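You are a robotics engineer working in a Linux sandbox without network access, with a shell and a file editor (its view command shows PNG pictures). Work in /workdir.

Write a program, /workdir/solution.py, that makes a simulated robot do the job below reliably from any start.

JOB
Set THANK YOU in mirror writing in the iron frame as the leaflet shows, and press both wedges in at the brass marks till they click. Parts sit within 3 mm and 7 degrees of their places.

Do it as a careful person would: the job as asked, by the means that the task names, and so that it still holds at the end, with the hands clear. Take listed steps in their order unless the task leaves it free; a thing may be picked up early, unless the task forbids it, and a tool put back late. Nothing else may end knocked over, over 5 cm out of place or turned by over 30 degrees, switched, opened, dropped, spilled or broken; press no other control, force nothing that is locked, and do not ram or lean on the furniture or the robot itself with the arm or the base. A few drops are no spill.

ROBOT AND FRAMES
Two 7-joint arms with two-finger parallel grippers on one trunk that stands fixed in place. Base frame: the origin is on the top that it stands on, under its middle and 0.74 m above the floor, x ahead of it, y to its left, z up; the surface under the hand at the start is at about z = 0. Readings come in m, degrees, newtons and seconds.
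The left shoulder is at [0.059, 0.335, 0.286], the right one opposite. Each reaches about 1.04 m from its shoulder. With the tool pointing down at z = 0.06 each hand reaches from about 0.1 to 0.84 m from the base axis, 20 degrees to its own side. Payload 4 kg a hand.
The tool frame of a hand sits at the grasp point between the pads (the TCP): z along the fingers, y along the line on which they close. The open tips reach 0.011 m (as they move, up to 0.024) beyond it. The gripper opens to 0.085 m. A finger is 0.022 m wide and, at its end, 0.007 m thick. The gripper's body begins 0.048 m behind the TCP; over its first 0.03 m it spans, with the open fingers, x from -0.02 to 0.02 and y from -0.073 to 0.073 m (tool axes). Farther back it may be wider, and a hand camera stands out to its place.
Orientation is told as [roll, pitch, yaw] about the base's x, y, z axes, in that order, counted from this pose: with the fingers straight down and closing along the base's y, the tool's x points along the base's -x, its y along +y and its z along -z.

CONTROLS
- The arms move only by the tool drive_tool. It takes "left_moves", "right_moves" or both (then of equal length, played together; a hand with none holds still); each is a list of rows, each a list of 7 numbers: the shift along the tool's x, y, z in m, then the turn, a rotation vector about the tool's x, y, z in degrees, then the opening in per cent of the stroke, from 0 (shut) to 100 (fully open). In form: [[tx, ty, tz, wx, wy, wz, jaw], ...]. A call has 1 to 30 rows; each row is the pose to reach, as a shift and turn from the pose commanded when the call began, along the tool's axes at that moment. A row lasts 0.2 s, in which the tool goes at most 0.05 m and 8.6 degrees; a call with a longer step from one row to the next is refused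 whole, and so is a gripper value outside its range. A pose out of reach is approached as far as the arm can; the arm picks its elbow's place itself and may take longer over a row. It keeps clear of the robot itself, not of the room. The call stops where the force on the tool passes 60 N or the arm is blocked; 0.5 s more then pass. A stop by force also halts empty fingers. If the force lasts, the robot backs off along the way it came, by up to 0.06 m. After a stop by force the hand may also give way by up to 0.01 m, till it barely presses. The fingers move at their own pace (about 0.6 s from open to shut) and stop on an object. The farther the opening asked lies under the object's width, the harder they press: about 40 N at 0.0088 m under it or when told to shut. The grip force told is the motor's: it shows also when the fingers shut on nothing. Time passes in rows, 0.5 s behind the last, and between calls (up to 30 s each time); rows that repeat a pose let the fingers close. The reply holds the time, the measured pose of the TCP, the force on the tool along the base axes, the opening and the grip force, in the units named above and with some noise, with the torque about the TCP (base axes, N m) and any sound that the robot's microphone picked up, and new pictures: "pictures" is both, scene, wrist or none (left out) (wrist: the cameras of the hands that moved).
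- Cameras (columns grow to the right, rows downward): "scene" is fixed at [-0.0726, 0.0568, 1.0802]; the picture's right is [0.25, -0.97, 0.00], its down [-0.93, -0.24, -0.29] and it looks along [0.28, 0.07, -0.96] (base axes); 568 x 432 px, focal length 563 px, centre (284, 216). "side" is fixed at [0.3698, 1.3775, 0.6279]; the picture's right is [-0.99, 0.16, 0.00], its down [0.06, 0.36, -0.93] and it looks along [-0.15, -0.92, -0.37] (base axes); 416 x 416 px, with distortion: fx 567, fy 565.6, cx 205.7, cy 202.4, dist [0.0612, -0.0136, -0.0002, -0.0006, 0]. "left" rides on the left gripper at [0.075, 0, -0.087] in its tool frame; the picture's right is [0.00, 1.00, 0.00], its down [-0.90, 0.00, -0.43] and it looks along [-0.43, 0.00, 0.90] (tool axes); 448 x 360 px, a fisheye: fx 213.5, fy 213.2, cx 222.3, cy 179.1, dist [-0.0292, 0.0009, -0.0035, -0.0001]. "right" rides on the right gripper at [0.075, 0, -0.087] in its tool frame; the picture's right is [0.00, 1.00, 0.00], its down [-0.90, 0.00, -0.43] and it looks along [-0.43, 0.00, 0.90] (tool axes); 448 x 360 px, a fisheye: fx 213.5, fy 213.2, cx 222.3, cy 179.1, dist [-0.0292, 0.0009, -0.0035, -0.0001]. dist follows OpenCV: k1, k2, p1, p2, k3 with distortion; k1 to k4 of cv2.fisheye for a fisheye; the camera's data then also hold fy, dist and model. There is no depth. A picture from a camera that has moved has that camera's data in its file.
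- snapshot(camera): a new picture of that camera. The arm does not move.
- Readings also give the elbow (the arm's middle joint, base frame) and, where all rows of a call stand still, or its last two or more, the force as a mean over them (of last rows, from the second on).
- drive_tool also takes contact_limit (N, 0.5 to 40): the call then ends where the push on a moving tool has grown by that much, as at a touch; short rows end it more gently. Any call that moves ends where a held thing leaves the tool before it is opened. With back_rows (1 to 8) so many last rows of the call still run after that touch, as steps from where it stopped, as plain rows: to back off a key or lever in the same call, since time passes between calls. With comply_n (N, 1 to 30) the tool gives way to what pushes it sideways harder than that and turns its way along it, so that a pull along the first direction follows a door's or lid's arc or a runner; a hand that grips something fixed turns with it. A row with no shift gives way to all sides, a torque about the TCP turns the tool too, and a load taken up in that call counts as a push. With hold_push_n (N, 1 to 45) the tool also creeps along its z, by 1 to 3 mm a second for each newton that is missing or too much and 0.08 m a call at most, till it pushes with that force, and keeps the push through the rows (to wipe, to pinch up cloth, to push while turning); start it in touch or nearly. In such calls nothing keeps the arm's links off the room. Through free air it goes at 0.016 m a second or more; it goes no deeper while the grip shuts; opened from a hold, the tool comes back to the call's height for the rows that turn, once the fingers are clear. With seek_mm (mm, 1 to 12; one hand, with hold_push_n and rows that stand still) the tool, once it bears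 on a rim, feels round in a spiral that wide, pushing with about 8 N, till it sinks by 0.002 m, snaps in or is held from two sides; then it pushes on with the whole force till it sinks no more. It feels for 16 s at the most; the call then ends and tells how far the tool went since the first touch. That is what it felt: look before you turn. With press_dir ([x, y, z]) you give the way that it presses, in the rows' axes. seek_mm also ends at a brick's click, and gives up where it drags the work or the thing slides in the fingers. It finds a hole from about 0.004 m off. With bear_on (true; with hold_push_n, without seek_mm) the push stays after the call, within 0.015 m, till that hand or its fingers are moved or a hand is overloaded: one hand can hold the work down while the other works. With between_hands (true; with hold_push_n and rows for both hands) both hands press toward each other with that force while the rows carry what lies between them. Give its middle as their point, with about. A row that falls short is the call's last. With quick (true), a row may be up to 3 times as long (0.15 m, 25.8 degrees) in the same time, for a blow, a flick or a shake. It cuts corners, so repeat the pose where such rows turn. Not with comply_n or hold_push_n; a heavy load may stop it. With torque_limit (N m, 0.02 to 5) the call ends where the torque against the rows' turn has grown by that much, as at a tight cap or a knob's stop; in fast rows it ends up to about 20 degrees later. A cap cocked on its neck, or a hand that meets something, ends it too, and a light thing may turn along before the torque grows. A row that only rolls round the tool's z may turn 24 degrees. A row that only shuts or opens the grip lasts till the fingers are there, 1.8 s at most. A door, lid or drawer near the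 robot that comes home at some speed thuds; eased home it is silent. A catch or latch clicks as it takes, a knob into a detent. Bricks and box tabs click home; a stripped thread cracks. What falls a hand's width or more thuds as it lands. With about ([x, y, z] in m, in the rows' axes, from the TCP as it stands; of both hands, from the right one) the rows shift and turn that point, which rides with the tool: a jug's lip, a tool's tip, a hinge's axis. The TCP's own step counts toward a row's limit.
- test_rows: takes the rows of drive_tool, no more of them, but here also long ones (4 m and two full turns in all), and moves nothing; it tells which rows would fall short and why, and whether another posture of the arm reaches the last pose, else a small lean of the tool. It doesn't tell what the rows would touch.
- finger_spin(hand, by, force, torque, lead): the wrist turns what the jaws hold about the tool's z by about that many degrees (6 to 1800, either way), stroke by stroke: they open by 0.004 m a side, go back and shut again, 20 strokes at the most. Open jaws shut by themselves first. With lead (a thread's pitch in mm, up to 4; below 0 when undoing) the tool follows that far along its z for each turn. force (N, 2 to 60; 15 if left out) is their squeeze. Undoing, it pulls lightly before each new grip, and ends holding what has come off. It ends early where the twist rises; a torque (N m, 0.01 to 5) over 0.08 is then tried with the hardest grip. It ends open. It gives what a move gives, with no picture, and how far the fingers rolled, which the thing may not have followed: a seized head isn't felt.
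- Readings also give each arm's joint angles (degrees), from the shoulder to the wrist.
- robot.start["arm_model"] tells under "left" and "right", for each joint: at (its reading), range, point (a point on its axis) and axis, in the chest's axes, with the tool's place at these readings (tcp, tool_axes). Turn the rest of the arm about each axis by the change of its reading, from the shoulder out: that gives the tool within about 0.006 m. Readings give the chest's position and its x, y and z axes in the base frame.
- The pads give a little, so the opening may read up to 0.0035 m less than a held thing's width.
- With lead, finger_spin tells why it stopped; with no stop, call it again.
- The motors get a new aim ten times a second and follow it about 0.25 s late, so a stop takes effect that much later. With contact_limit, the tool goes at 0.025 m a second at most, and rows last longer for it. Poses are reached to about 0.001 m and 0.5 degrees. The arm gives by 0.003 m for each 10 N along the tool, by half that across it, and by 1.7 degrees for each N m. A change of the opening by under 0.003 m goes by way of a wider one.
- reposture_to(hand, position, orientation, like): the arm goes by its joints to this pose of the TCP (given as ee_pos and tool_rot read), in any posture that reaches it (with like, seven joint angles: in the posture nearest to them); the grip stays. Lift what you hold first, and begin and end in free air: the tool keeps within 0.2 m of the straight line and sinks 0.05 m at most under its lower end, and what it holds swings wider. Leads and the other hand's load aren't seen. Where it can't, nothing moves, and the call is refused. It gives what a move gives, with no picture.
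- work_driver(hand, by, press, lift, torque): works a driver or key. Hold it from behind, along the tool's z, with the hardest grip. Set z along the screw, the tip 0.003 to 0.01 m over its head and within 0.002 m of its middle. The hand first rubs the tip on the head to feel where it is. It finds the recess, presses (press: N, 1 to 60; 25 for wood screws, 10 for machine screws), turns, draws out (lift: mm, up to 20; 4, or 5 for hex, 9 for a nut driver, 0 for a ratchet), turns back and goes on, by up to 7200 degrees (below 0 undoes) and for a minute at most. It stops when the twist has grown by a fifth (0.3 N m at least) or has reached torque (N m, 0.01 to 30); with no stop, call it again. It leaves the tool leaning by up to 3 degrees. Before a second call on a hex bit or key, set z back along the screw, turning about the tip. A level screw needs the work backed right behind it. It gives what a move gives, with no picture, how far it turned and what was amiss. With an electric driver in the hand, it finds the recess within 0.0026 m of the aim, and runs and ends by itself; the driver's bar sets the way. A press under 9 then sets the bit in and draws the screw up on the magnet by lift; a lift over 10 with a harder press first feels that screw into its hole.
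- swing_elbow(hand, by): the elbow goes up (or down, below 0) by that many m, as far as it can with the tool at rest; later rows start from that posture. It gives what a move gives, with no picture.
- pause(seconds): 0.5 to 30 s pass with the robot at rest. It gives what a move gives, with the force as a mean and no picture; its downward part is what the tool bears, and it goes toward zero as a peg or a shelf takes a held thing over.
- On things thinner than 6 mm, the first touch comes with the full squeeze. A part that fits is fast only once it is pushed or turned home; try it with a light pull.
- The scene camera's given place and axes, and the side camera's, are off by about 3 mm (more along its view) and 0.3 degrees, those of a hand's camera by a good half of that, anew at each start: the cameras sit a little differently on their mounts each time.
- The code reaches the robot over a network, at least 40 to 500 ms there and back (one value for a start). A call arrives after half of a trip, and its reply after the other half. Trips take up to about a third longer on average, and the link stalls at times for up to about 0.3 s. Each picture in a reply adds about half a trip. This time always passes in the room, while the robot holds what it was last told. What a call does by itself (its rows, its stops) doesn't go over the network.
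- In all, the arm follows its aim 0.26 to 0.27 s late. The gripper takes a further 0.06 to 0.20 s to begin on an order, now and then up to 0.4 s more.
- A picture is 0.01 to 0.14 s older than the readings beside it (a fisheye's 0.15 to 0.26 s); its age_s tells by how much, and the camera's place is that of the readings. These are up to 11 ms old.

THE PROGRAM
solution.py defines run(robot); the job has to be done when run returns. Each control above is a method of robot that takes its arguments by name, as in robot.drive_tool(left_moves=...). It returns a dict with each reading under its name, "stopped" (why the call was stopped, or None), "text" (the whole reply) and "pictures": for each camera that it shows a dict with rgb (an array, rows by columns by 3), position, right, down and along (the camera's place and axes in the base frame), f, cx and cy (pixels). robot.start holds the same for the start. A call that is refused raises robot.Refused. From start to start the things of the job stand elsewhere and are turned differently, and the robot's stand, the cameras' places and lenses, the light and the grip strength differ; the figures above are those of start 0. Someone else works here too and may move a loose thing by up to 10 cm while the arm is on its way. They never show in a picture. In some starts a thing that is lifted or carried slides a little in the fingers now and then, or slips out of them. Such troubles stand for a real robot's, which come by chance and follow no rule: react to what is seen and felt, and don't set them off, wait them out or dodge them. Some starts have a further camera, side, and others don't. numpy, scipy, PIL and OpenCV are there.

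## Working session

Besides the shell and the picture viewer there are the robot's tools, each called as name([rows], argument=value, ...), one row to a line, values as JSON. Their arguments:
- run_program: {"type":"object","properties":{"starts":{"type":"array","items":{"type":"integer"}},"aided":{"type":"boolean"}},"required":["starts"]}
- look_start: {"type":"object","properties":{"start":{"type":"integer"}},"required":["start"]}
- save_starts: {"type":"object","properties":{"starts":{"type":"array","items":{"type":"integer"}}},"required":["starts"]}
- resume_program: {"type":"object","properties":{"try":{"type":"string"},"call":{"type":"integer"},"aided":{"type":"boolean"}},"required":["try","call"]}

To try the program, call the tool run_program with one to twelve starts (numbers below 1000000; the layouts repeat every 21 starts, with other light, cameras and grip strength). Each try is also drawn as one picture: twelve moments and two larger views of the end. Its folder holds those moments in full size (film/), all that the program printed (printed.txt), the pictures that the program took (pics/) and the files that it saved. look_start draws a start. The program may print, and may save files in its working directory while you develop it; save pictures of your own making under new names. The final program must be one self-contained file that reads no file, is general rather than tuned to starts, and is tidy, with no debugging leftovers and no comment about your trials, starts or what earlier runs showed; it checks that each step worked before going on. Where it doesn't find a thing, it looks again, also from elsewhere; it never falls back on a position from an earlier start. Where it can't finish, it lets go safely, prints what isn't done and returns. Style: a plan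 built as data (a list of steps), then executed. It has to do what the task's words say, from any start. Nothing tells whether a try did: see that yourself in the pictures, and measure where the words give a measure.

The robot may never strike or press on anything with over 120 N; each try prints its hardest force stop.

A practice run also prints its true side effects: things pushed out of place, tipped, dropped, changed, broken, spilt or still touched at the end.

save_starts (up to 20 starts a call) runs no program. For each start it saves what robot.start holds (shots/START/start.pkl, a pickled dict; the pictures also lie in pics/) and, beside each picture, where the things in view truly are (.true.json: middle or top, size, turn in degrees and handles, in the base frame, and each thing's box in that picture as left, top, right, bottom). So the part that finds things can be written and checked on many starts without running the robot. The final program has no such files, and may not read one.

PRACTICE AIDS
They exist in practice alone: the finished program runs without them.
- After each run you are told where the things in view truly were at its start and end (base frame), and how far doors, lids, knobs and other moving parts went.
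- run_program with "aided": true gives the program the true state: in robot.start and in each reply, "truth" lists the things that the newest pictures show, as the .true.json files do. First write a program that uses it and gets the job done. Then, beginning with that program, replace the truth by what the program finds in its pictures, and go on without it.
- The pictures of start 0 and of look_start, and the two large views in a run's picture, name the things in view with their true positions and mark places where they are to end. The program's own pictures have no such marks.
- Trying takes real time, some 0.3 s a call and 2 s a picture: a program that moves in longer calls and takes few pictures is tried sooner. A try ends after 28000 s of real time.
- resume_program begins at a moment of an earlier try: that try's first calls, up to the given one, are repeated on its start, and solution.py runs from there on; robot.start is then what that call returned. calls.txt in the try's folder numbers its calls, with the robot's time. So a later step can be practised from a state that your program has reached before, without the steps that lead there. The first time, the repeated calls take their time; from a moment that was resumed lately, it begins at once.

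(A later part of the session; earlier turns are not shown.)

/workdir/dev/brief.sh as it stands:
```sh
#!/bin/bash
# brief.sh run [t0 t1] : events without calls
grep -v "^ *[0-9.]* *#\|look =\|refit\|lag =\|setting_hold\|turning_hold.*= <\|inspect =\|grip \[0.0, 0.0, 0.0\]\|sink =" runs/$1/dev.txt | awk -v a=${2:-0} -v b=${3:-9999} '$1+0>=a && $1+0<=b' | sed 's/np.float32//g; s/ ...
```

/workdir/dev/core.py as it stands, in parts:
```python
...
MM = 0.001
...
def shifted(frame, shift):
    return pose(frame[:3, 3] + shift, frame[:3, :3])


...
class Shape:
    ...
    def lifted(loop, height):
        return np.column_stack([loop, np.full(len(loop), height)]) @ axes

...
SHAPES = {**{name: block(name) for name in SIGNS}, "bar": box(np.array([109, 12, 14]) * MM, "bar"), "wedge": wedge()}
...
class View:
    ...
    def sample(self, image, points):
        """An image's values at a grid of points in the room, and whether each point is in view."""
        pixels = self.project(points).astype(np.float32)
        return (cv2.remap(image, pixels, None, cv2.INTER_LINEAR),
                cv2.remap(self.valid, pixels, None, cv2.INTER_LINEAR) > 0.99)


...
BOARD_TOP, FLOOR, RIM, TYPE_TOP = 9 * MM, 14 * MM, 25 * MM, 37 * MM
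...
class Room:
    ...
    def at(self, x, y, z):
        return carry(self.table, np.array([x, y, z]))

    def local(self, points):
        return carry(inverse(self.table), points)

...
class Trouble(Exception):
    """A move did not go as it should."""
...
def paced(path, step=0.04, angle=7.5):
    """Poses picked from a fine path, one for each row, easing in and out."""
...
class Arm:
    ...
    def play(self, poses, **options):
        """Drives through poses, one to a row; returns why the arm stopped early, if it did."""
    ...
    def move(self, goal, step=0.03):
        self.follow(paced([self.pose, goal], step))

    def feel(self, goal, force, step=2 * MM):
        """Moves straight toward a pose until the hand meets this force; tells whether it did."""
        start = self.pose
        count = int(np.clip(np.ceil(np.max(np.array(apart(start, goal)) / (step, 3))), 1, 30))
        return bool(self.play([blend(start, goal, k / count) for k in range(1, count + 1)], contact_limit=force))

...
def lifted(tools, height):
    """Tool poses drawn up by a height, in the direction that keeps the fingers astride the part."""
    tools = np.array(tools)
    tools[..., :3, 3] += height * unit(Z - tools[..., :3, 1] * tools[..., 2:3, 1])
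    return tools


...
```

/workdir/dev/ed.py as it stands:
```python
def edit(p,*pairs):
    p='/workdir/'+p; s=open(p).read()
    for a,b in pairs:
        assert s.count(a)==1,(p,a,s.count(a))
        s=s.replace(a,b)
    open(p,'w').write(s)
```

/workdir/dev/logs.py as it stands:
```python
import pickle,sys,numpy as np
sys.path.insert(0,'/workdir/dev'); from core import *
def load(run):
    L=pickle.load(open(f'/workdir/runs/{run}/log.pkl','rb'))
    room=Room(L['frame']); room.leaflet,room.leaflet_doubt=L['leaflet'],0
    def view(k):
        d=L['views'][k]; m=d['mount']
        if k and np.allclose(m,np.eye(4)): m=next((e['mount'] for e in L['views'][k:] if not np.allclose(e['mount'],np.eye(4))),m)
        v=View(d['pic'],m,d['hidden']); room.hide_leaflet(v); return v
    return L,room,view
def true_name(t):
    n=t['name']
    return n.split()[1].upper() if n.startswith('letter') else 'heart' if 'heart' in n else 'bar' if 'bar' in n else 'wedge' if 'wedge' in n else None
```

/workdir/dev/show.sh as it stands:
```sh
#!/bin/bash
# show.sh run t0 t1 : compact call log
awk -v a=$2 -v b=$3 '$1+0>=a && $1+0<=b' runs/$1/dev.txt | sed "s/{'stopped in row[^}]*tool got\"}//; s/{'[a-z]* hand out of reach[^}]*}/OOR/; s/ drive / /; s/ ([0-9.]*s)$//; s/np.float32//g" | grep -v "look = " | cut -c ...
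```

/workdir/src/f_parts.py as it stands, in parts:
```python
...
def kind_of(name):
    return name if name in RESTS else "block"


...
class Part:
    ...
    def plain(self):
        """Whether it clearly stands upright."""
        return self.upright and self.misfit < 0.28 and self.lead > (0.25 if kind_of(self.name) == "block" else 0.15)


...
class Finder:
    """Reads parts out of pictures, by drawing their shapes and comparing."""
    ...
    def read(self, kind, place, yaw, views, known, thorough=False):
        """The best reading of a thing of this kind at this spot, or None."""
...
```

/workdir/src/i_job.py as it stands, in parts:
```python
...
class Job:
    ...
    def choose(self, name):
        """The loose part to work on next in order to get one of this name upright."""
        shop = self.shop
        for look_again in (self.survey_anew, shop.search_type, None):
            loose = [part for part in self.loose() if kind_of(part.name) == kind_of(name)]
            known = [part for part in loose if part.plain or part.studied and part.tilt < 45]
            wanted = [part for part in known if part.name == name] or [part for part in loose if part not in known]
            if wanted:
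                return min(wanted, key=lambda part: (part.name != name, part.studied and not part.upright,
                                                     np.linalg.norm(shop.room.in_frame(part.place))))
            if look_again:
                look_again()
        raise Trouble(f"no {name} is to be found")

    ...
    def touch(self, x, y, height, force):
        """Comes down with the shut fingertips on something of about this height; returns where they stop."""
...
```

```bash
cd /workdir; dev/show.sh 021_start34 228 262 170; echo; dev/show.sh 021_start34 895 965 190
```

```text
 228.6     #118 r n5 c6 [4.3, 29.6, 51.3] w25.0 F[-0.1, -0.7, -0.5] TOUCH 4   q[20,35,-20,119,23,30,79]
 228.6   sink = -0.1944
 229.9     #119 r n1 c [4.0, 30.5, 51.3] w29.2 F[-0.6, -0.0, -1.1]   q[20,35,-20,119,23,30,79]
 231.6     #120 r n5 c [3.8, 29.6, 106.7] w29.2 F[-0.1, -0.5, -0.6]   q[16,28,-25,116,18,39,82]
 231.6   let_go = <A [0.7, 29.6, 25.3] yaw0.2 t0 m0.00 l0.00>
 233.1     #121 r n1 c [4.2, 28.9, 106.4] w85.2 F[0.2, 0.2, 0.2]   q[16,28,-25,116,18,39,83]
 234.3   locate A v25 [2.1, -0.1, 0.0] 0.1 [(0.08), (0.09), (0.1)] True frame [-1.1, -0.1]
 234.3 > carry_out H at 23, 30 mm
 234.3   setting_hold <H [-309.2, 16.7, 11.5] yaw111.1 t0 m0.13 l2.17> = <right w25 g6 a[0.0, 0.0, -1.0] p[4.0, 0.0, 26.0] ->[21.6, 29.5, 25.5]>
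 234.3 > take <H [-309.2, 16.7, 11.5] yaw111.1 t0 m0.13 l2.17> <right w25 g6 a[0.0, 0.0, -1.0] p[4.0, 0.0, 26.0] ->[21.6, 29.5, 25.5]>
 237.8     #124 r n12 c [-311.5, 21.3, 90.2] w85.2 F[0.1, 0.4, 0.1]   q[76,34,-5,106,4,41,-17]
 239.0   refit v26 <H [-308.6, 16.6, 11.5] yaw110.9 t0 m0.14 l2.17>
 239.0   read block  [13, 14, 15, 16, 26] <H [-308.7, 16.7, 11.5] yaw110.3 t0 m0.15 l1.53>
 240.9     #127 r n3 c [-309.0, 18.8, 67.2] w36.8 F[0.4, -0.5, -1.0]   q[76,36,-4,107,4,37,-17]
 242.8     #128 r n6 c4 [-309.8, 19.9, 42.2] w36.8 F[0.1, 0.1, -0.5]   q[77,39,-4,108,5,33,-18]
 244.1     #129 r n3 c4 [-310.7, 20.1, 37.7] w36.8 F[-0.8, 0.8, 0.5]   q[77,39,-4,108,5,32,-18]
 245.4     #130 r n1 c [-310.9, 20.2, 37.7] w0.2 F[0.6, -0.1, 0.0]   q[77,39,-4,108,5,32,-18]
 246.7     #131 r n1 c [-310.9, 20.2, 37.6] w36.7 F[-0.5, -0.8, -0.3]   q[77,39,-4,108,5,32,-18]
 248.2     #132 r n4 c [-310.3, 18.8, 91.2] w36.7 F[0.1, -0.3, -0.7]   q[76,33,-5,106,4,41,-17]
 248.2 !! H at 23, 30 mm: the fingers shut to 0 mm on the block
 248.2 > recover
 249.4 > carry_out H at 23, 30 mm
 249.4 > inspect <H [-308.6, 16.6, 11.5] yaw110.9 t0 m0.14 l0.00>
 251.3     #134 r n6 c [-308.7, -3.7, 89.3] w85.4 F[-0.1, 0.4, -0.3]   q[76,36,-2,102,-6,51,-28]
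 252.5   refit v27 <H [-308.8, 16.1, 11.5] yaw106.8 t0 m51.31 l0.00>
 252.5 > search [-308.6, 16.6, 11.5]
 256.5     #137 r n14 c [-263.0, -10.5, 146.0] w85.4 F[1.0, -0.0, -0.1]   q[49,18,-24,124,-2,27,35]
 257.6   discover = [<H [-380.9, -16.2, 11.5] yaw111.9 t0 m0.11 l2.69>]
 257.6 !! H at 23, 30 mm: the block is not as it was seen
 257.6 > recover
 259.3 > carry_out H at 23, 30 mm
 259.3   setting_hold <H [-380.9, -16.2, 11.5] yaw111.9 t0 m0.11 l2.69> = None
 259.3   setting_hold <H [-380.9, -16.2, 11.5] yaw111.9 t0 m0.11 l2.69> = None
 259.3   turning_hold <H [-380.9, -16.2, 11.5] yaw111.9 t0 m0.11 l2.69> = <right w22 g6 a[0.0, 0.26, -0.97] p[0.0, 3.0, 20.0] ->[-210.0, 70.0, 20.5]>
 259.3 > take <H [-380.9, -16.2, 11.5] yaw111.9 t0 m0.11 l2.69> <right w22 g6 a[0.0, 0.26, -0.97] p[0.0, 3.0, 20.0] ->[-210.0, 70.0, 20.5]>

 895.0     #525 l n3 c4 [-108.8, 163.6, 42.9] w21.2 F[0.6, -0.0, 0.2]   q[50,38,14,111,-16,33,109]
 896.3     #526 l n1 c [-108.9, 163.7, 43.0] w8.7 F[-0.7, 0.1, 0.5]   q[50,38,14,111,-16,33,109]
 897.8     #527 l n4 c [-109.9, 164.9, 98.2] w8.7 F[-0.3, 0.6, -0.8]   q[52,32,18,109,-14,42,108]
 901.3     #528 l n14 c [28.5, -36.2, 96.7] w8.7 F[-0.5, 0.1, -1.0]   q[81,52,40,74,-34,65,6]
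 902.5   grip [0.0, 0.0, 0.0] [0.0, 0.0, 0.0]
 902.5   lag = [0 2.247]
 903.9     #531 l n2 c [28.2, -38.6, 84.4] w8.7 F[-0.1, 0.2, 0.5]   q[82,54,40,74,-35,64,7]
 905.6     #532 l n5 c3 [28.3, -37.3, 72.0] w8.7 F[-0.6, 0.6, -1.2]   q[81,55,40,74,-36,64,8]
 908.9     #533 l n13 c8 [28.4, -37.4, 56.8] w8.7 F[-2.0, 0.3, 6.3]   q[80,56,39,75,-36,62,8]
 908.9   sink = -0.2002
 910.6     #534 l n1 c [28.4, -37.4, 56.7] w15.2 F[-0.2, 0.4, 0.0]   q[80,56,39,75,-36,62,8]
 912.3     #535 l n5 c [28.5, -37.4, 84.2] w15.2 F[0.3, -0.3, 0.1]   q[81,54,39,74,-34,65,7]
 912.3   let_go = <wedge [28.0, -37.4, 27.8] yaw-179.9 t0 m0.00 l0.00>
 913.4     #536 l n1 c [28.2, -37.4, 83.9] w0.0 F[-0.0, -0.1, 0.1]   q[81,54,39,74,-34,65,7]
 915.3     #537 swing l n0 c [28.4, -37.2, 84.1] w0.0 F[-0.3, -0.4, -0.3]  OOR q[68,49,13,73,-11,59,-9]
 916.4     #538 l n2 c [28.1, -36.2, 91.4] w0.0 F[0.1, -0.1, 0.3]   q[68,49,13,73,-11,60,-8]
 918.7     #539 l n8 c8 [27.2, -36.2, 67.9] w0.0 F[0.6, -0.2, -1.1]   q[68,50,12,75,-11,56,-8]
 921.0     #540 l n8 c8 [27.0, -37.5, 61.9] w0.0 F[-0.1, -1.1, 2.2]   q[68,51,12,75,-12,55,-8]
 921.0   touch 0.0277 -0.037 0.042 8 = 0.03768
 923.6     #541 l n15 c15 [27.2, -37.6, 61.9] w0.0 F[-1.3, -0.4, 0.7] TOUCH 10  q[67,51,12,75,-12,55,-8]
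 927.6     #542 l n15 c25 [27.9, -38.7, 61.9] w0.0 F[0.3, 0.1, 1.7] TOUCH 15  q[67,51,12,75,-11,55,-9]
 931.3     #543 l n15 c40 [28.6, -39.2, 61.6] w0.0 F[-7.1, 4.5, 24.4]   q[67,51,12,74,-11,56,-9]
 932.8     #544 l n4 c [27.4, -39.6, 97.3] w0.0 F[-0.1, 0.6, 0.3]   q[68,48,12,73,-10,60,-9]
 932.8 !! wedge at 28, -37 mm: the left hand did not get to its goal (it fell short)
 932.8 > recover
 934.0 > carry_out wedge at 28, -37 mm
 934.0 > inspect <wedge [28.0, -37.4, 27.8] yaw-179.9 t0 m0.00 l0.00>
 936.1     #546 l n7 c [8.9, -24.8, 106.6] w85.1 F[0.5, -1.2, -0.3]   q[64,52,5,64,-2,74,15]
 937.3   refit v88 <wedge [26.5, -38.0, 27.8] yaw179.1 t0 m0.12 l0.00>
 942.2     #549 l n19 c [26.3, -39.4, 109.0] w85.1 F[0.1, -0.3, -1.0]   q[59,47,19,80,-45,62,-66]
 943.4   read wedge thorough [88, 89] <wedge [24.8, -37.2, 26.0] yaw179.7 t90 m0.11 l0.53>
 943.4   inspect = <wedge [24.8, -37.2, 26.0] yaw179.7 t90 m0.11 l0.53>
 943.4   turning_hold <wedge [24.8, -37.2, 26.0] yaw179.7 t90 m0.11 l0.53> = <left w28 g6 a[1.0, 0.0, 0.0] p[-30.0, 4.0, 0.0] ->[135.0, -20.0, 21.0]>
 943.4 > take <wedge [24.8, -37.2, 26.0] yaw179.7 t90 m0.11 l0.53> <left w28 g6 a[1.0, 0.0, 0.0] p[-30.0, 4.0, 0.0] ->[135.0, -20.0, 21.0]>
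 952.1     #552 l n6 c [26.0, -41.1, 111.3] w85.1 F[-0.4, 0.3, 0.3]   q[78,49,32,73,-26,65,-88]
 953.3   refit v90 <wedge [24.7, -37.9, 26.0] yaw179.7 t90 m0.11 l0.53>
 955.0     #555 l n3 c [24.3, -41.8, 84.3] w39.4 F[0.6, -0.4, 0.0]   q[78,51,31,75,-27,61,-88]
 956.7     #556 l n5 c4 [25.2, -42.1, 61.5] w39.4 F[0.6, 0.9, 0.5]   q[77,53,30,75,-28,59,-88]
 958.0     #557 l n3 c4 [23.7, -40.9, 56.4] w39.4 F[0.1, -0.3, 0.6]   q[77,53,30,76,-28,58,-87]
 959.3     #558 l n1 c [23.8, -41.0, 56.9] w28.1 F[-0.2, -0.2, 0.9]   q[77,53,30,76,-28,58,-87]
 960.8     #559 l n4 c [23.2, -41.3, 111.5] w28.1 F[-0.5, 0.4, -0.2]   q[78,49,31,74,-26,64,-89]
 960.8 > put_down [135.0, -20.0, 21.0]
 962.4     #560 swing l n0 c [23.6, -41.2, 111.3] w28.1 F[-0.7, 0.7, -0.5]  OOR q[68,47,13,73,-10,61,-100]
 964.9     #561 l n8 c [133.1, -22.5, 95.2] w28.1 F[1.0, -0.3, -0.9]   q[58,63,3,40,-2,77,-57]
```

```bash
cd /workdir && dev/brief.sh 021_start45 240 420 | cut -c1-170; echo; dev/show.sh 021_start45 980 1001 150; echo;  dev/brief.sh 021_start45 1000 1150 | grep -v locate | cut -c1-170
```

```text
 240.7 > park left
 252.3   read block thorough [30, 31] <heart [288.4, 94.3, 20.5] yaw-163.2 t0 m0.05 l3.18>
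 252.3 > take <N [-47.1, 160.6, 11.5] yaw108.1 t180 m0.03 l0.02> <right w21 g6 a[0.0, 0.5, 0.87] p[-0.0, -11.0, -27.0] ->[330.0, 10.0, 12.5]>
 276.7 !! A at 0, 30 mm: the fingers shut to 24 mm on the block
 276.7 > recover
 277.8 > carry_out A at 0, 30 mm
 277.8 > inspect <N [-46.5, 160.7, 11.5] yaw108.0 t180 m0.02 l0.00>
 286.0   read block thorough [33, 34] <Y [-46.7, 160.3, 11.5] yaw0.0 t90 m0.04 l0.11>
 292.4   read block thorough [33, 34, 35] <Y [-46.7, 160.2, 11.5] yaw0.0 t90 m0.04 l0.10>
 298.7   read block thorough [33, 34, 35, 36] <A [-46.7, 160.3, 11.5] yaw-70.6 t90 m0.04 l0.08>
 303.8   read block thorough [33, 34, 35, 36, 37] <A [-46.6, 160.3, 11.5] yaw0.0 t90 m0.04 l0.15>
 303.8 > take <A [-46.6, 160.3, 11.5] yaw0.0 t90 m0.04 l0.15> <right w25 g6 a[-0.97, 0.0, 0.26] p[22.0, 0.0, 3.0] ->[135.0, -35.0, 20.5]>
 318.8 > put_down [135.0, -35.0, 20.5]
 328.4   let_go = <A [136.1, -34.6, 23.7] yaw179.4 t90 m0.00 l0.00>
 330.9   read block  [40] <O [136.4, -34.3, 20.5] yaw-44.2 t180 m0.06 l6.91>
 330.9 > inspect <A [136.1, -34.6, 23.7] yaw179.4 t90 m0.00 l0.00>
 337.9   read block thorough [41, 42] <A [135.5, -33.3, 20.5] yaw0.0 t90 m0.03 l1.30>
 337.9 > take <A [135.5, -33.3, 20.5] yaw0.0 t90 m0.03 l1.30> <right w25 g6 a[-0.87, 0.0, -0.5] p[17.0, 0.0, 14.0] ->[180.0, -20.0, 20.5]>
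 353.1 > put_down [180.0, -20.0, 20.5]
 356.7 !! A at 0, 30 mm: the block has slipped out of the fingers
 356.7 > recover
 358.8 > search [184.5, -23.5, 83.7]
 362.4   discover = [<O [140.7, -92.8, 20.5] yaw46.2 t180 m0.04 l9.72>]
 362.4 > carry_out A at 0, 30 mm
 362.4 > inspect <O [140.7, -92.8, 20.5] yaw46.2 t180 m0.04 l9.72>
 370.9   read block thorough [45, 46] <Y [140.2, -93.5, 21.5] yaw139.2 t90 m0.03 l0.49>
 370.9 > take <Y [140.2, -93.5, 21.5] yaw139.2 t90 m0.03 l0.49> <left w23 g6 a[0.0, 0.87, -0.5] p[0.0, -18.0, 15.0] ->[45.0, -215.0, 11.5]>
 370.9 > park right
 395.2 > put_down [45.0, -215.0, 11.5]
 410.4   let_go = <Y [46.1, -215.7, 11.1] yaw179.7 t0 m0.00 l0.00>
 412.9   read block  [49] <A [46.5, -214.7, 11.5] yaw-0.9 t0 m0.04 l8.50>
 412.9 > take <A [46.5, -214.7, 11.5] yaw-0.9 t0 m0.04 l8.50> <left w25 g6 a[0.0, 0.0, -1.0] p[4.0, 0.0, 26.0] ->[0.3, 29.9, 25.5]>
 418.8   read block  [49, 50] <A [46.1, -214.9, 11.5] yaw-1.1 t0 m0.10 l2.79>

 987.0     #572 l n19 c [-242.9, 263.1, 569.2] w85.3 F[0.2, 0.2, -0.7]   q[37,-8,13,68,3,100,-3]
 991.2     #573 r n18 c [148.7, -15.5, 91.8] w84.8 F[-0.1, -0.0, -0.3]   q[-11,56,-14,78,-10,86,-27]
 992.3   refit v107 <wedge [134.7, -20.0, 23.0] yaw14.7 t180 m0.14 l1.59>
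 994.3     #576 r n3 c [148.6, -15.5, 69.0] w20.9 F[-0.1, 0.1, 0.1]   q[-11,58,-14,79,-10,83,-27]
 996.1     #577 r n6 c4 [150.1, -16.0, 41.3] w20.9 F[0.1, -0.2, -0.2]   q[-11,61,-14,78,-9,82,-26]
 997.2     #578 r n2 c4 [149.2, -16.4, 38.6] w20.9 F[0.5, 0.9, 0.0]   q[-11,61,-14,79,-10,80,-26]
 998.2     #579 r n1 c [149.2, -16.4, 38.8] w9.3 F[0.5, -0.4, -0.1]   q[-11,61,-14,79,-10,80,-26]
 999.7     #580 r n4 c [148.2, -16.9, 93.0] w0.0 F[-0.8, 0.4, 0.0]   q[-12,56,-15,80,-10,85,-28]
 999.7 !! wedge at 28, -37 mm: the wedge has slipped out of the fingers
 999.7 > recover
1000.8 > search [148.2, -16.7, 92.7]

1000.8 > search [148.2, -16.7, 92.7]
1004.4   discover = [<wedge [131.5, 8.2, 13.5] yaw0.1 t90 m0.03 l0.25>]
1004.4 > carry_out wedge at 28, -37 mm
1007.9   misplaced = []
1007.9 > inspect <wedge [131.5, 8.2, 13.5] yaw0.1 t90 m0.03 l0.25>
1018.3   read wedge thorough [110, 111] <wedge [131.6, 7.9, 13.5] yaw0.5 t90 m0.03 l0.46>
1018.3 > take <wedge [131.6, 7.9, 13.5] yaw0.5 t90 m0.03 l0.46> <left w24 g6 a[0.0, -0.87, -0.5] p[0.0, 24.0, 9.0] ->[180.0, 55.0, 23.0]>
1018.3 > park right
1039.9 > put_down [180.0, 55.0, 23.0]
1046.5   grip [-1.5, 0.0, 3.1] [-0.0, 3.6, 0.0]
1055.0   let_go = <wedge [179.6, 55.0, 20.0] yaw150.2 t0 m0.00 l0.00>
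1057.3   read wedge  [114] <wedge [179.1, 54.6, 23.0] yaw150.4 t180 m0.06 l0.09>
1057.3 > inspect <wedge [179.6, 55.0, 20.0] yaw150.2 t0 m0.00 l0.00>
1062.6 > park left
1072.9   read wedge thorough [115, 116] <wedge [178.4, 52.7, 23.0] yaw152.7 t0 m0.11 l1.64>
1072.9 > take <wedge [178.4, 52.7, 23.0] yaw152.7 t0 m0.11 l1.64> <right w9 g6 a[0.0, 0.0, -1.0] p[0.0, 0.0, 29.0] ->[27.4, -37.0, 28.0]>
1085.5 !! wedge at 28, -37 mm: the wedge has slipped out of the fingers
1085.5 > recover
1086.6 > search [178.4, 52.6, 108.1]
1090.2   discover = [<wedge [180.1, 52.5, 23.0] yaw150.0 t0 m0.09 l0.08>]
1090.2 > carry_out wedge at 28, -37 mm
1090.2 > inspect <wedge [180.1, 52.5, 23.0] yaw150.0 t0 m0.09 l0.08>
1101.4   read wedge thorough [119, 120] <wedge [179.8, 52.5, 23.0] yaw150.2 t0 m0.12 l1.33>
1101.4 > take <wedge [179.8, 52.5, 23.0] yaw150.2 t0 m0.12 l1.33> <right w9 g6 a[0.0, 0.0, -1.0] p[0.0, 0.0, 29.0] ->[27.4, -37.0, 28.0]>
1128.9   let_go = <wedge [27.4, -37.4, 28.0] yaw0.1 t0 m0.00 l0.00>
1135.1   touch 0.0277 -0.037 0.042 8 = 0.04178
1142.6   misplaced = []
1142.6 > park right
```

```bash
cd /workdir && dev/brief.sh 021_start45 880 1000 | grep -v locate | cut -c1-170; echo; grep -o "<wedge[^>]*>" <(grep discover runs/021_start34/dev.txt | head -1); dev/brief.sh 021_start34 870 1080 | grep -v locate| cut -c1-170; cat > /tmp/t3.py <<'E'
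import sys; sys.path.insert(0,'/workdir/dev')
from logs import *; from data import sheet
for run,t0 in (('021_start45',880),('021_start34',870)):
  L,room,view=load(run); last=None
  for k,d in enumerate(L['views']):
    if d['t'] and d['t']>t0:
        s=[(np.round(room.local(np.array(t['centre']))*1e3).tolist(),t.get('yaw'),t.get('tilt')) for t in d['truth'] if 'wedge' in t['name'] and np.linalg.norm(room.local(np.array(t['centre']))-(-.028,-.037,.028))>.004]
        if s!=last: print(k,round(d['t']),s)
        last=s
E
python /tmp/t3.py; cat src/g_grips.py
```

```text
 901.3   let_go = <wedge [-29.1, -37.3, 28.0] yaw-0.0 t0 m0.00 l0.00>
 907.6   touch -0.0277 -0.037 0.042 8 = 0.04168
 911.5 > carry_out wedge at 28, -37 mm
 911.5 > inspect <wedge [91.9, 169.9, 4.5] yaw174.2 t90 m0.04 l0.87>
 918.2   read wedge thorough [97, 98] <wedge [91.8, 169.3, 4.5] yaw174.2 t90 m0.04 l0.02>
 921.4   read wedge thorough [97, 98, 99] <wedge [91.6, 169.6, 4.5] yaw-5.9 t90 m0.05 l0.02>
 925.3   read wedge thorough [97, 98, 99, 100] <wedge [91.8, 169.7, 4.5] yaw-6.2 t90 m0.05 l0.00>
 928.6   read wedge thorough [97, 98, 99, 100, 101] <wedge [91.8, 169.7, 4.5] yaw-6.2 t90 m0.05 l0.00>
 928.6 > take <wedge [91.8, 169.7, 4.5] yaw-6.2 t90 m0.05 l0.00> <left w24 g6 a[0.0, -0.71, -0.71] p[0.0, 22.0, 16.0] ->[135.0, -20.0, 23.0]>
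 928.6 > park right
 948.1 > put_down [135.0, -20.0, 23.0]
 960.9   let_go = <wedge [134.9, -19.7, 23.6] yaw15.0 t0 m0.00 l0.00>
 963.2   read wedge  [104] None
 963.2 > inspect <wedge [134.9, -19.7, 23.6] yaw15.0 t0 m0.00 l0.00>
 975.9   read wedge thorough [105, 106] <wedge [135.3, -19.5, 23.0] yaw15.2 t180 m0.09 l1.59>
 975.9 > take <wedge [135.3, -19.5, 23.0] yaw15.2 t180 m0.09 l1.59> <right w9 g6 a[-0.71, 0.0, 0.71] p[15.0, 0.0, -15.0] ->[135.0, 25.0, 21.0]>
 975.9 > park left
 999.7 !! wedge at 28, -37 mm: the wedge has slipped out of the fingers
 999.7 > recover

<wedge [-108.8, 163.2, 14.0] yaw91.3 t0 m0.12 l0.72>
<wedge [59.2, 122.8, 23.0] yaw121.5 t0 m0.08 l0.55>
 873.8   touch -0.0277 -0.037 0.042 8 = 0.04168
 877.9 > carry_out wedge at 28, -37 mm
 877.9 > take <wedge [-108.8, 163.2, 14.0] yaw91.3 t0 m0.12 l0.72> <left w9 g6 a[0.0, 0.0, -1.0] p[0.0, 0.0, 29.0] ->[27.6, -36.5, 28.0]>
 877.9 > park right
 890.0   read wedge  [13, 14, 15, 16, 86] <wedge [-108.4, 163.7, 14.0] yaw89.5 t0 m0.14 l0.45>
 912.3   let_go = <wedge [28.0, -37.4, 27.8] yaw-179.9 t0 m0.00 l0.00>
 921.0   touch 0.0277 -0.037 0.042 8 = 0.03768
 932.8 !! wedge at 28, -37 mm: the left hand did not get to its goal (it fell short)
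 932.8 > recover
 934.0 > carry_out wedge at 28, -37 mm
 934.0 > inspect <wedge [28.0, -37.4, 27.8] yaw-179.9 t0 m0.00 l0.00>
 943.4   read wedge thorough [88, 89] <wedge [24.8, -37.2, 26.0] yaw179.7 t90 m0.11 l0.53>
 943.4 > take <wedge [24.8, -37.2, 26.0] yaw179.7 t90 m0.11 l0.53> <left w28 g6 a[1.0, 0.0, 0.0] p[-30.0, 4.0, 0.0] ->[135.0, -20.0, 21.0]>
 960.8 > put_down [135.0, -20.0, 21.0]
 975.2   let_go = <wedge [135.6, -20.2, 21.1] yaw-134.9 t90 m0.00 l0.00>
 977.7   read wedge  [92] <wedge [135.8, -19.8, 21.0] yaw135.5 t90 m0.05 l1.06>
 981.4   misplaced = []
 981.4 > inspect <wedge [135.6, -20.2, 21.1] yaw-135.1 t90 m0.00 l0.00>
 991.4   read wedge thorough [94, 95] <wedge [135.6, -19.6, 21.0] yaw135.2 t90 m0.07 l0.90>
 991.4 > take <wedge [135.6, -19.6, 21.0] yaw135.2 t90 m0.07 l0.90> <left w9 g6 a[0.87, 0.0, -0.5] p[-17.0, 0.0, 10.0] ->[180.0, 55.0, 23.0]>
1008.9 > put_down [180.0, 55.0, 23.0]
1022.7   let_go = <wedge [179.9, 54.1, 23.7] yaw60.0 t0 m0.00 l0.00>
1025.4   read wedge  [98] <wedge [179.1, 53.3, 23.0] yaw59.3 t0 m0.04 l0.71>
1025.4 > take <wedge [179.1, 53.3, 23.0] yaw59.3 t0 m0.04 l0.71> <left w9 g6 a[0.0, 0.0, -1.0] p[0.0, 0.0, 29.0] ->[27.5, -36.6, 28.0]>
1032.7   read wedge  [98, 99] <wedge [179.3, 53.8, 23.0] yaw59.6 t0 m0.07 l0.44>
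1053.9   let_go = <wedge [27.4, -37.4, 27.9] yaw0.3 t0 m0.00 l0.00>
1061.2   touch 0.0277 -0.037 0.042 8 = 0.04178
1068.6   misplaced = []
1068.6 > park left
95 892 [([-28.0, -37.0, 68.0], 135.0, 0), ([91.0, 169.0, 5.0], 129.0, 90)]
96 912 [([91.0, 169.0, 5.0], 129.0, 90)]
103 953 [([134.0, -21.0, 66.0], 150.0, 179)]
104 963 [([135.0, -20.0, 23.0], 150.0, 180)]
108 1004 [([131.0, 7.0, 14.0], 135.0, 90)]
113 1046 [([181.0, 54.0, 68.0], -76.0, 1)]
114 1057 [([178.0, 53.0, 23.0], -75.0, 0)]
118 1090 [([180.0, 52.0, 23.0], -75.0, 0)]
122 1119 [([26.0, -36.0, 68.0], 135.0, 2)]
123 1139 [([27.0, -37.0, 28.0], 135.0, 0)]
85 878 [([-108.0, 165.0, 17.0], 45.0, 66)]
87 902 [([28.0, -37.0, 71.0], 133.0, 67)]
88 937 [([25.0, -37.0, 26.0], -144.0, 90)]
91 966 [([136.0, -20.0, 64.0], 79.0, 90)]
92 978 [([136.0, -20.0, 21.0], 170.0, 90)]
97 1014 [([179.0, 56.0, 68.0], 15.0, 1)]
98 1025 [([180.0, 54.0, 23.0], 15.0, 0)]
100 1044 [([28.0, -37.0, 69.0], -44.0, 1)]
101 1065 [([28.0, -37.0, 28.0], -44.0, 0)]


# ---------------------------------------------------------------- choosing grips

PAD = np.array([11, 37]) * MM  # half the width of a finger's pad, and its length
REACHES = np.r_[-5:1:2, 1:13, 14:40:2] * MM  # how far the fingertips may go down along a part
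REST_TURNS = [np.eye(3), turn(X, 90), turn(X, -90), turn(Y, 90), turn(Y, -90), turn(X, 180)]


@dataclass
class Hold:
    """A way to take a part and where to put it."""
    arm: Arm
    tool: np.ndarray  # the tool's pose in the part's axes
    width: float
    gap: float  # between each open finger and the part
    goal: np.ndarray = None
    skew: float = 0.0  # where room is short, the hand comes rolled by this angle and the part settles between the pads

    def coming_to(self, part):
        return skewed(part.pose @ self.tool, self.width, self.skew)


def grip_pose(width, closing, approach, point):
    """The tool's pose when its fingertips end at this point."""
    return pose(point - tip(width) * approach, np.column_stack([np.cross(closing, approach), closing, approach]))


def skewed(tools, width, angle):
    """Tool poses rolled about the line between the fingertips."""
    return tools @ pose(tip(width) * Z, turn(X, angle)) @ pose(-tip(width) * Z)


def all_grips(part):
    """For each axis that the fingers can close along: width, tool poses in the part's axes, and how firm each is."""
    half, down = part.shape.half, -part.pose[2, :3]
    for axis in np.flatnonzero((half < 20 * MM) & (np.abs(down) < 0.66)):
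        closing, first, second = np.roll(np.eye(3), -axis, axis=0)
        across = np.linspace(-0.97, 0.97, 31)
        face = (across[:, None, None] * first + across[:, None] * second).reshape(-1, 3) * half
        cell = 4 * np.prod(np.delete(half, axis)) / len(face)
        tools, firmness = [], []
        for approach in (turn(closing, angle) @ first for angle in range(0, 360, 15)):
            if approach @ down < 0.45:
                continue
            side, depth = np.cross(closing, approach), (np.abs(approach) * (half < 20 * MM)) @ half
            anchors = np.outer(np.arange(-2, 3), 21 * MM * X if part.name == "bar" else 4 * MM * side)
            for reach, anchor in itertools.product(REACHES[REACHES < 2 * depth + 2 * MM], anchors):
                point = anchor + (reach - depth) * approach
                behind = (point - face) @ approach
                held = face[(behind > 0) & (behind < PAD[1]) & (np.abs((face - point) @ side) < PAD[0])]
                if len(held) * cell > 35 * MM ** 2:
                    firm = 1 + 0.5 * min(np.log(len(held) * cell / (220 * MM ** 2)), 0) - 15 * np.linalg.norm(held.mean(0))
                    tools += [grip_pose(2 * half[axis], way * closing, approach, point) for way in (1, -1)]
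                    firmness += [firm - 0.25 * (axis == 2)] * 2
        yield 2 * half[axis], np.array(tools), np.array(firmness)


def lifted(tools, height):
    """Tool poses drawn up by a height, in the direction that keeps the fingers astride the part."""
    tools = np.array(tools)
    tools[..., :3, 3] += height * unit(Z - tools[..., :3, 1] * tools[..., 2:3, 1])
    return tools


def hover_height(part_pose, shape):
    return max(55 * MM, np.abs(part_pose[2, :3]) @ shape.half + 35 * MM)


def leeway(hand, tools, width, gap, height, room, things):
    """How much space the hand has to come down to each tool pose, shut there and rise; below 0 where it cannot."""
    space = np.where(reachable(hand, tools) & reachable(hand, lifted(tools, height)), FAR, -1.0)
    shut, wide, rises = finger_boxes(width), hand_boxes(width + 2 * gap), np.linspace(0, height, 4)
    ground = room.ground()
    for rise, boxes, fixed in ((0, shut + wide, ground), *((rise, wide, things) for rise in rises),
                               *((rise, shut, room.upright()) for rise in rises)):
        left = space > 0
        if left.any():
            least = clearance(lifted(tools[left], rise), boxes, fixed)
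            space[left] = np.minimum(space[left], np.where(least < 0.9 * MM, -1, least + 3 * MM) if fixed is ground else least)
    return space


def flips_left(name, rotation):
    """How many quarter turns part a resting pose from upright."""
    if name == "bar":
        return (1, 2, 0)[np.abs(rotation[2]).argmax()]
    return round(1 - rotation[2, 2])


def slant(tools):
    """A cost for tool poses whose fingers do not point down."""
    return 0.5 * (1 + tools[:, 2, 2]) ** 2


def standing(shape, rest):
    """The pose of a shape that rests so at the origin."""
    return pose(np.abs(rest[2]) @ shape.half * Z, rest)


def workable(shape, rest, tools, width):
    """Which of these tool poses, in a part's axes, can come to it and leave it where it rests so on an empty table."""
    frame, table = standing(shape, rest), slab(np.eye(4), (-900, 900), (-900, 900), (-200, 0))
    tools = frame @ tools
    good = (np.abs(tools[:, 2, 1]) < 0.1) & (tools[:, 2, 2] < -0.45)
    for rise in (0, 25 * MM):
        good[good] = clearance(lifted(tools[good], rise), hand_boxes(width + 12 * MM), [table, (frame, shape.half)]) > 1.5 * MM
    return good


def best_by_turn(tools, scores, good):
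    """Among the good tool poses, the index of the best one for each way that the hand is turned."""
    order = np.flatnonzero(good)[np.argsort(-scores[good])]
    return order[np.unique(tools[order, :3, :3].round(2).reshape(-1, 9) + 0.0, axis=0, return_index=True)[1]]


def setting_grips(name, depth):
    """The two tool poses, in its own axes, in which an upright part is held to be set."""
    half = SHAPES[name].half
    offset, lean = {"block": (3.5 * MM, 0), "bar": (40 * MM, 6), "wedge": (0, 0)}[kind_of(name)]
    return np.array([grip_pose(2 * half[1], way * Y, turn(Y, lean) @ -Z, (offset, 0, half[2] - depth)) for way in (1, -1)])


def next_grips(name, rest):
    """What may come next for a part that rests so: each a width and tool poses that all have to be free."""
    part, choices = Part(name, standing(SHAPES[name], rest)), []
    better = [other for other in REST_TURNS if flips_left(name, other) < flips_left(name, rest)]
    if not better:
        return [(2 * part.shape.half[1], pose(rotation=rest.T) @ setting_grips(name, 10 * MM))]
    for (width, tools, firmness), end in itertools.product(all_grips(part), better):
        good = workable(part.shape, rest, tools, width) & workable(part.shape, end, tools, width)
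        scores = firmness - slant(part.pose @ tools) - slant(pose(rotation=end) @ tools)
        choices += [(scores[k], width, tools[[k]]) for k in best_by_turn(tools, scores, good)]
    return [choice[1:] for choice in sorted(choices, key=lambda choice: -choice[0])[:6]]
```

```bash
cd /workdir && python - <<'E'
import sys; sys.path.insert(0,'dev')
from ed import edit
edit('src/f_parts.py',('''self.lead > (0.25 if kind_of(self.name) == "block" else 0.15)''','''self.lead > {"block": 0.25, "bar": 0.15, "wedge": 1}[kind_of(self.name)]'''))
edit('src/i_job.py',('''        shop = self.shop
        self.touch(step.x, step.y, FLOOR + 2 * SHAPES["wedge"].half[2], 8)
        for force in (15, 25, 40):
            if not shop.clicked:
                shop.arm.feel(shifted(shop.arm.pose, -15 * MM * Z), force, step=MM)
        shop.arm.move(lifted(shop.arm.pose, 50 * MM))
''','''        shop, top = self.shop, FLOOR + 2 * SHAPES["wedge"].half[2]
        height, arm = self.touch(step.x, step.y, top, 8), shop.arm
        if height < top - 2.5 * MM:
            raise Trouble("the wedge does not stand upright in the gap")
        for force in (15, 25, 40):
            if not shop.clicked:
                arm.feel(shifted(arm.pose, -15 * MM * Z), force, step=MM)
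        arm.play(paced([arm.pose, lifted(arm.pose, 20 * MM)]))
        arm.move(lifted(arm.pose, 30 * MM))
'''))
E
python dev/build.py; cat > /tmp/h5.py <<'E'
import sys; sys.path.insert(0,'/workdir/dev')
from logs import *
L,room,view=load('021_start34')
F=Finder(room)
p=room.at(-.108,.164,.015)
ks=[k for k in range(1,87) if np.linalg.norm(np.array(L['views'][k]['pic']['position'])-p)<.27]
ks=[k for k in ks if view(k).sample(view(k).valid,p[None,None])[1].all()]
print(ks)
rng=np.random.default_rng(0)
for i in range(8):
    pick=[86,*rng.choice(ks[:-1],1+i%2,replace=False)]; r=F.read('wedge',p,90,[view(k) for k in pick],[],thorough=True)
    print(pick,r and (np.round(room.local(r.place)*1e3,1).tolist(),round(r.tilt),r.flat,round(float(r.misfit),2),round(float(r.lead),2)))
E
python /tmp/h5.py
```

```text
2105 lines
[1, 3, 7, 9, 11, 17, 18, 21, 22, 24, 25, 30, 31, 33, 34, 39, 40, 42, 43, 83, 86]
[86, np.int64(42)] ([-108.7, 166.3, 15.8], 60, False, 0.05, 0.35)
[86, np.int64(25), np.int64(31)] ([-108.4, 164.3, 17.5], 67, False, 0.07, 0.4)
[86, np.int64(18)] ([-109.3, 166.2, 15.5], 61, False, 0.07, 0.08)
[86, np.int64(3), np.int64(1)] ([-108.9, 164.3, 16.8], 68, False, 0.06, 0.36)
[86, np.int64(9)] ([-108.8, 165.0, 17.2], 64, False, 0.06, 0.46)
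[86, np.int64(39), np.int64(31)] ([-108.4, 164.5, 17.3], 66, False, 0.06, 0.64)
[86, np.int64(25)] ([-109.0, 164.1, 18.6], 66, False, 0.06, 0.54)
[86, np.int64(30), np.int64(83)] ([-108.4, 164.5, 16.9], 66, False, 0.06, 0.67)
```

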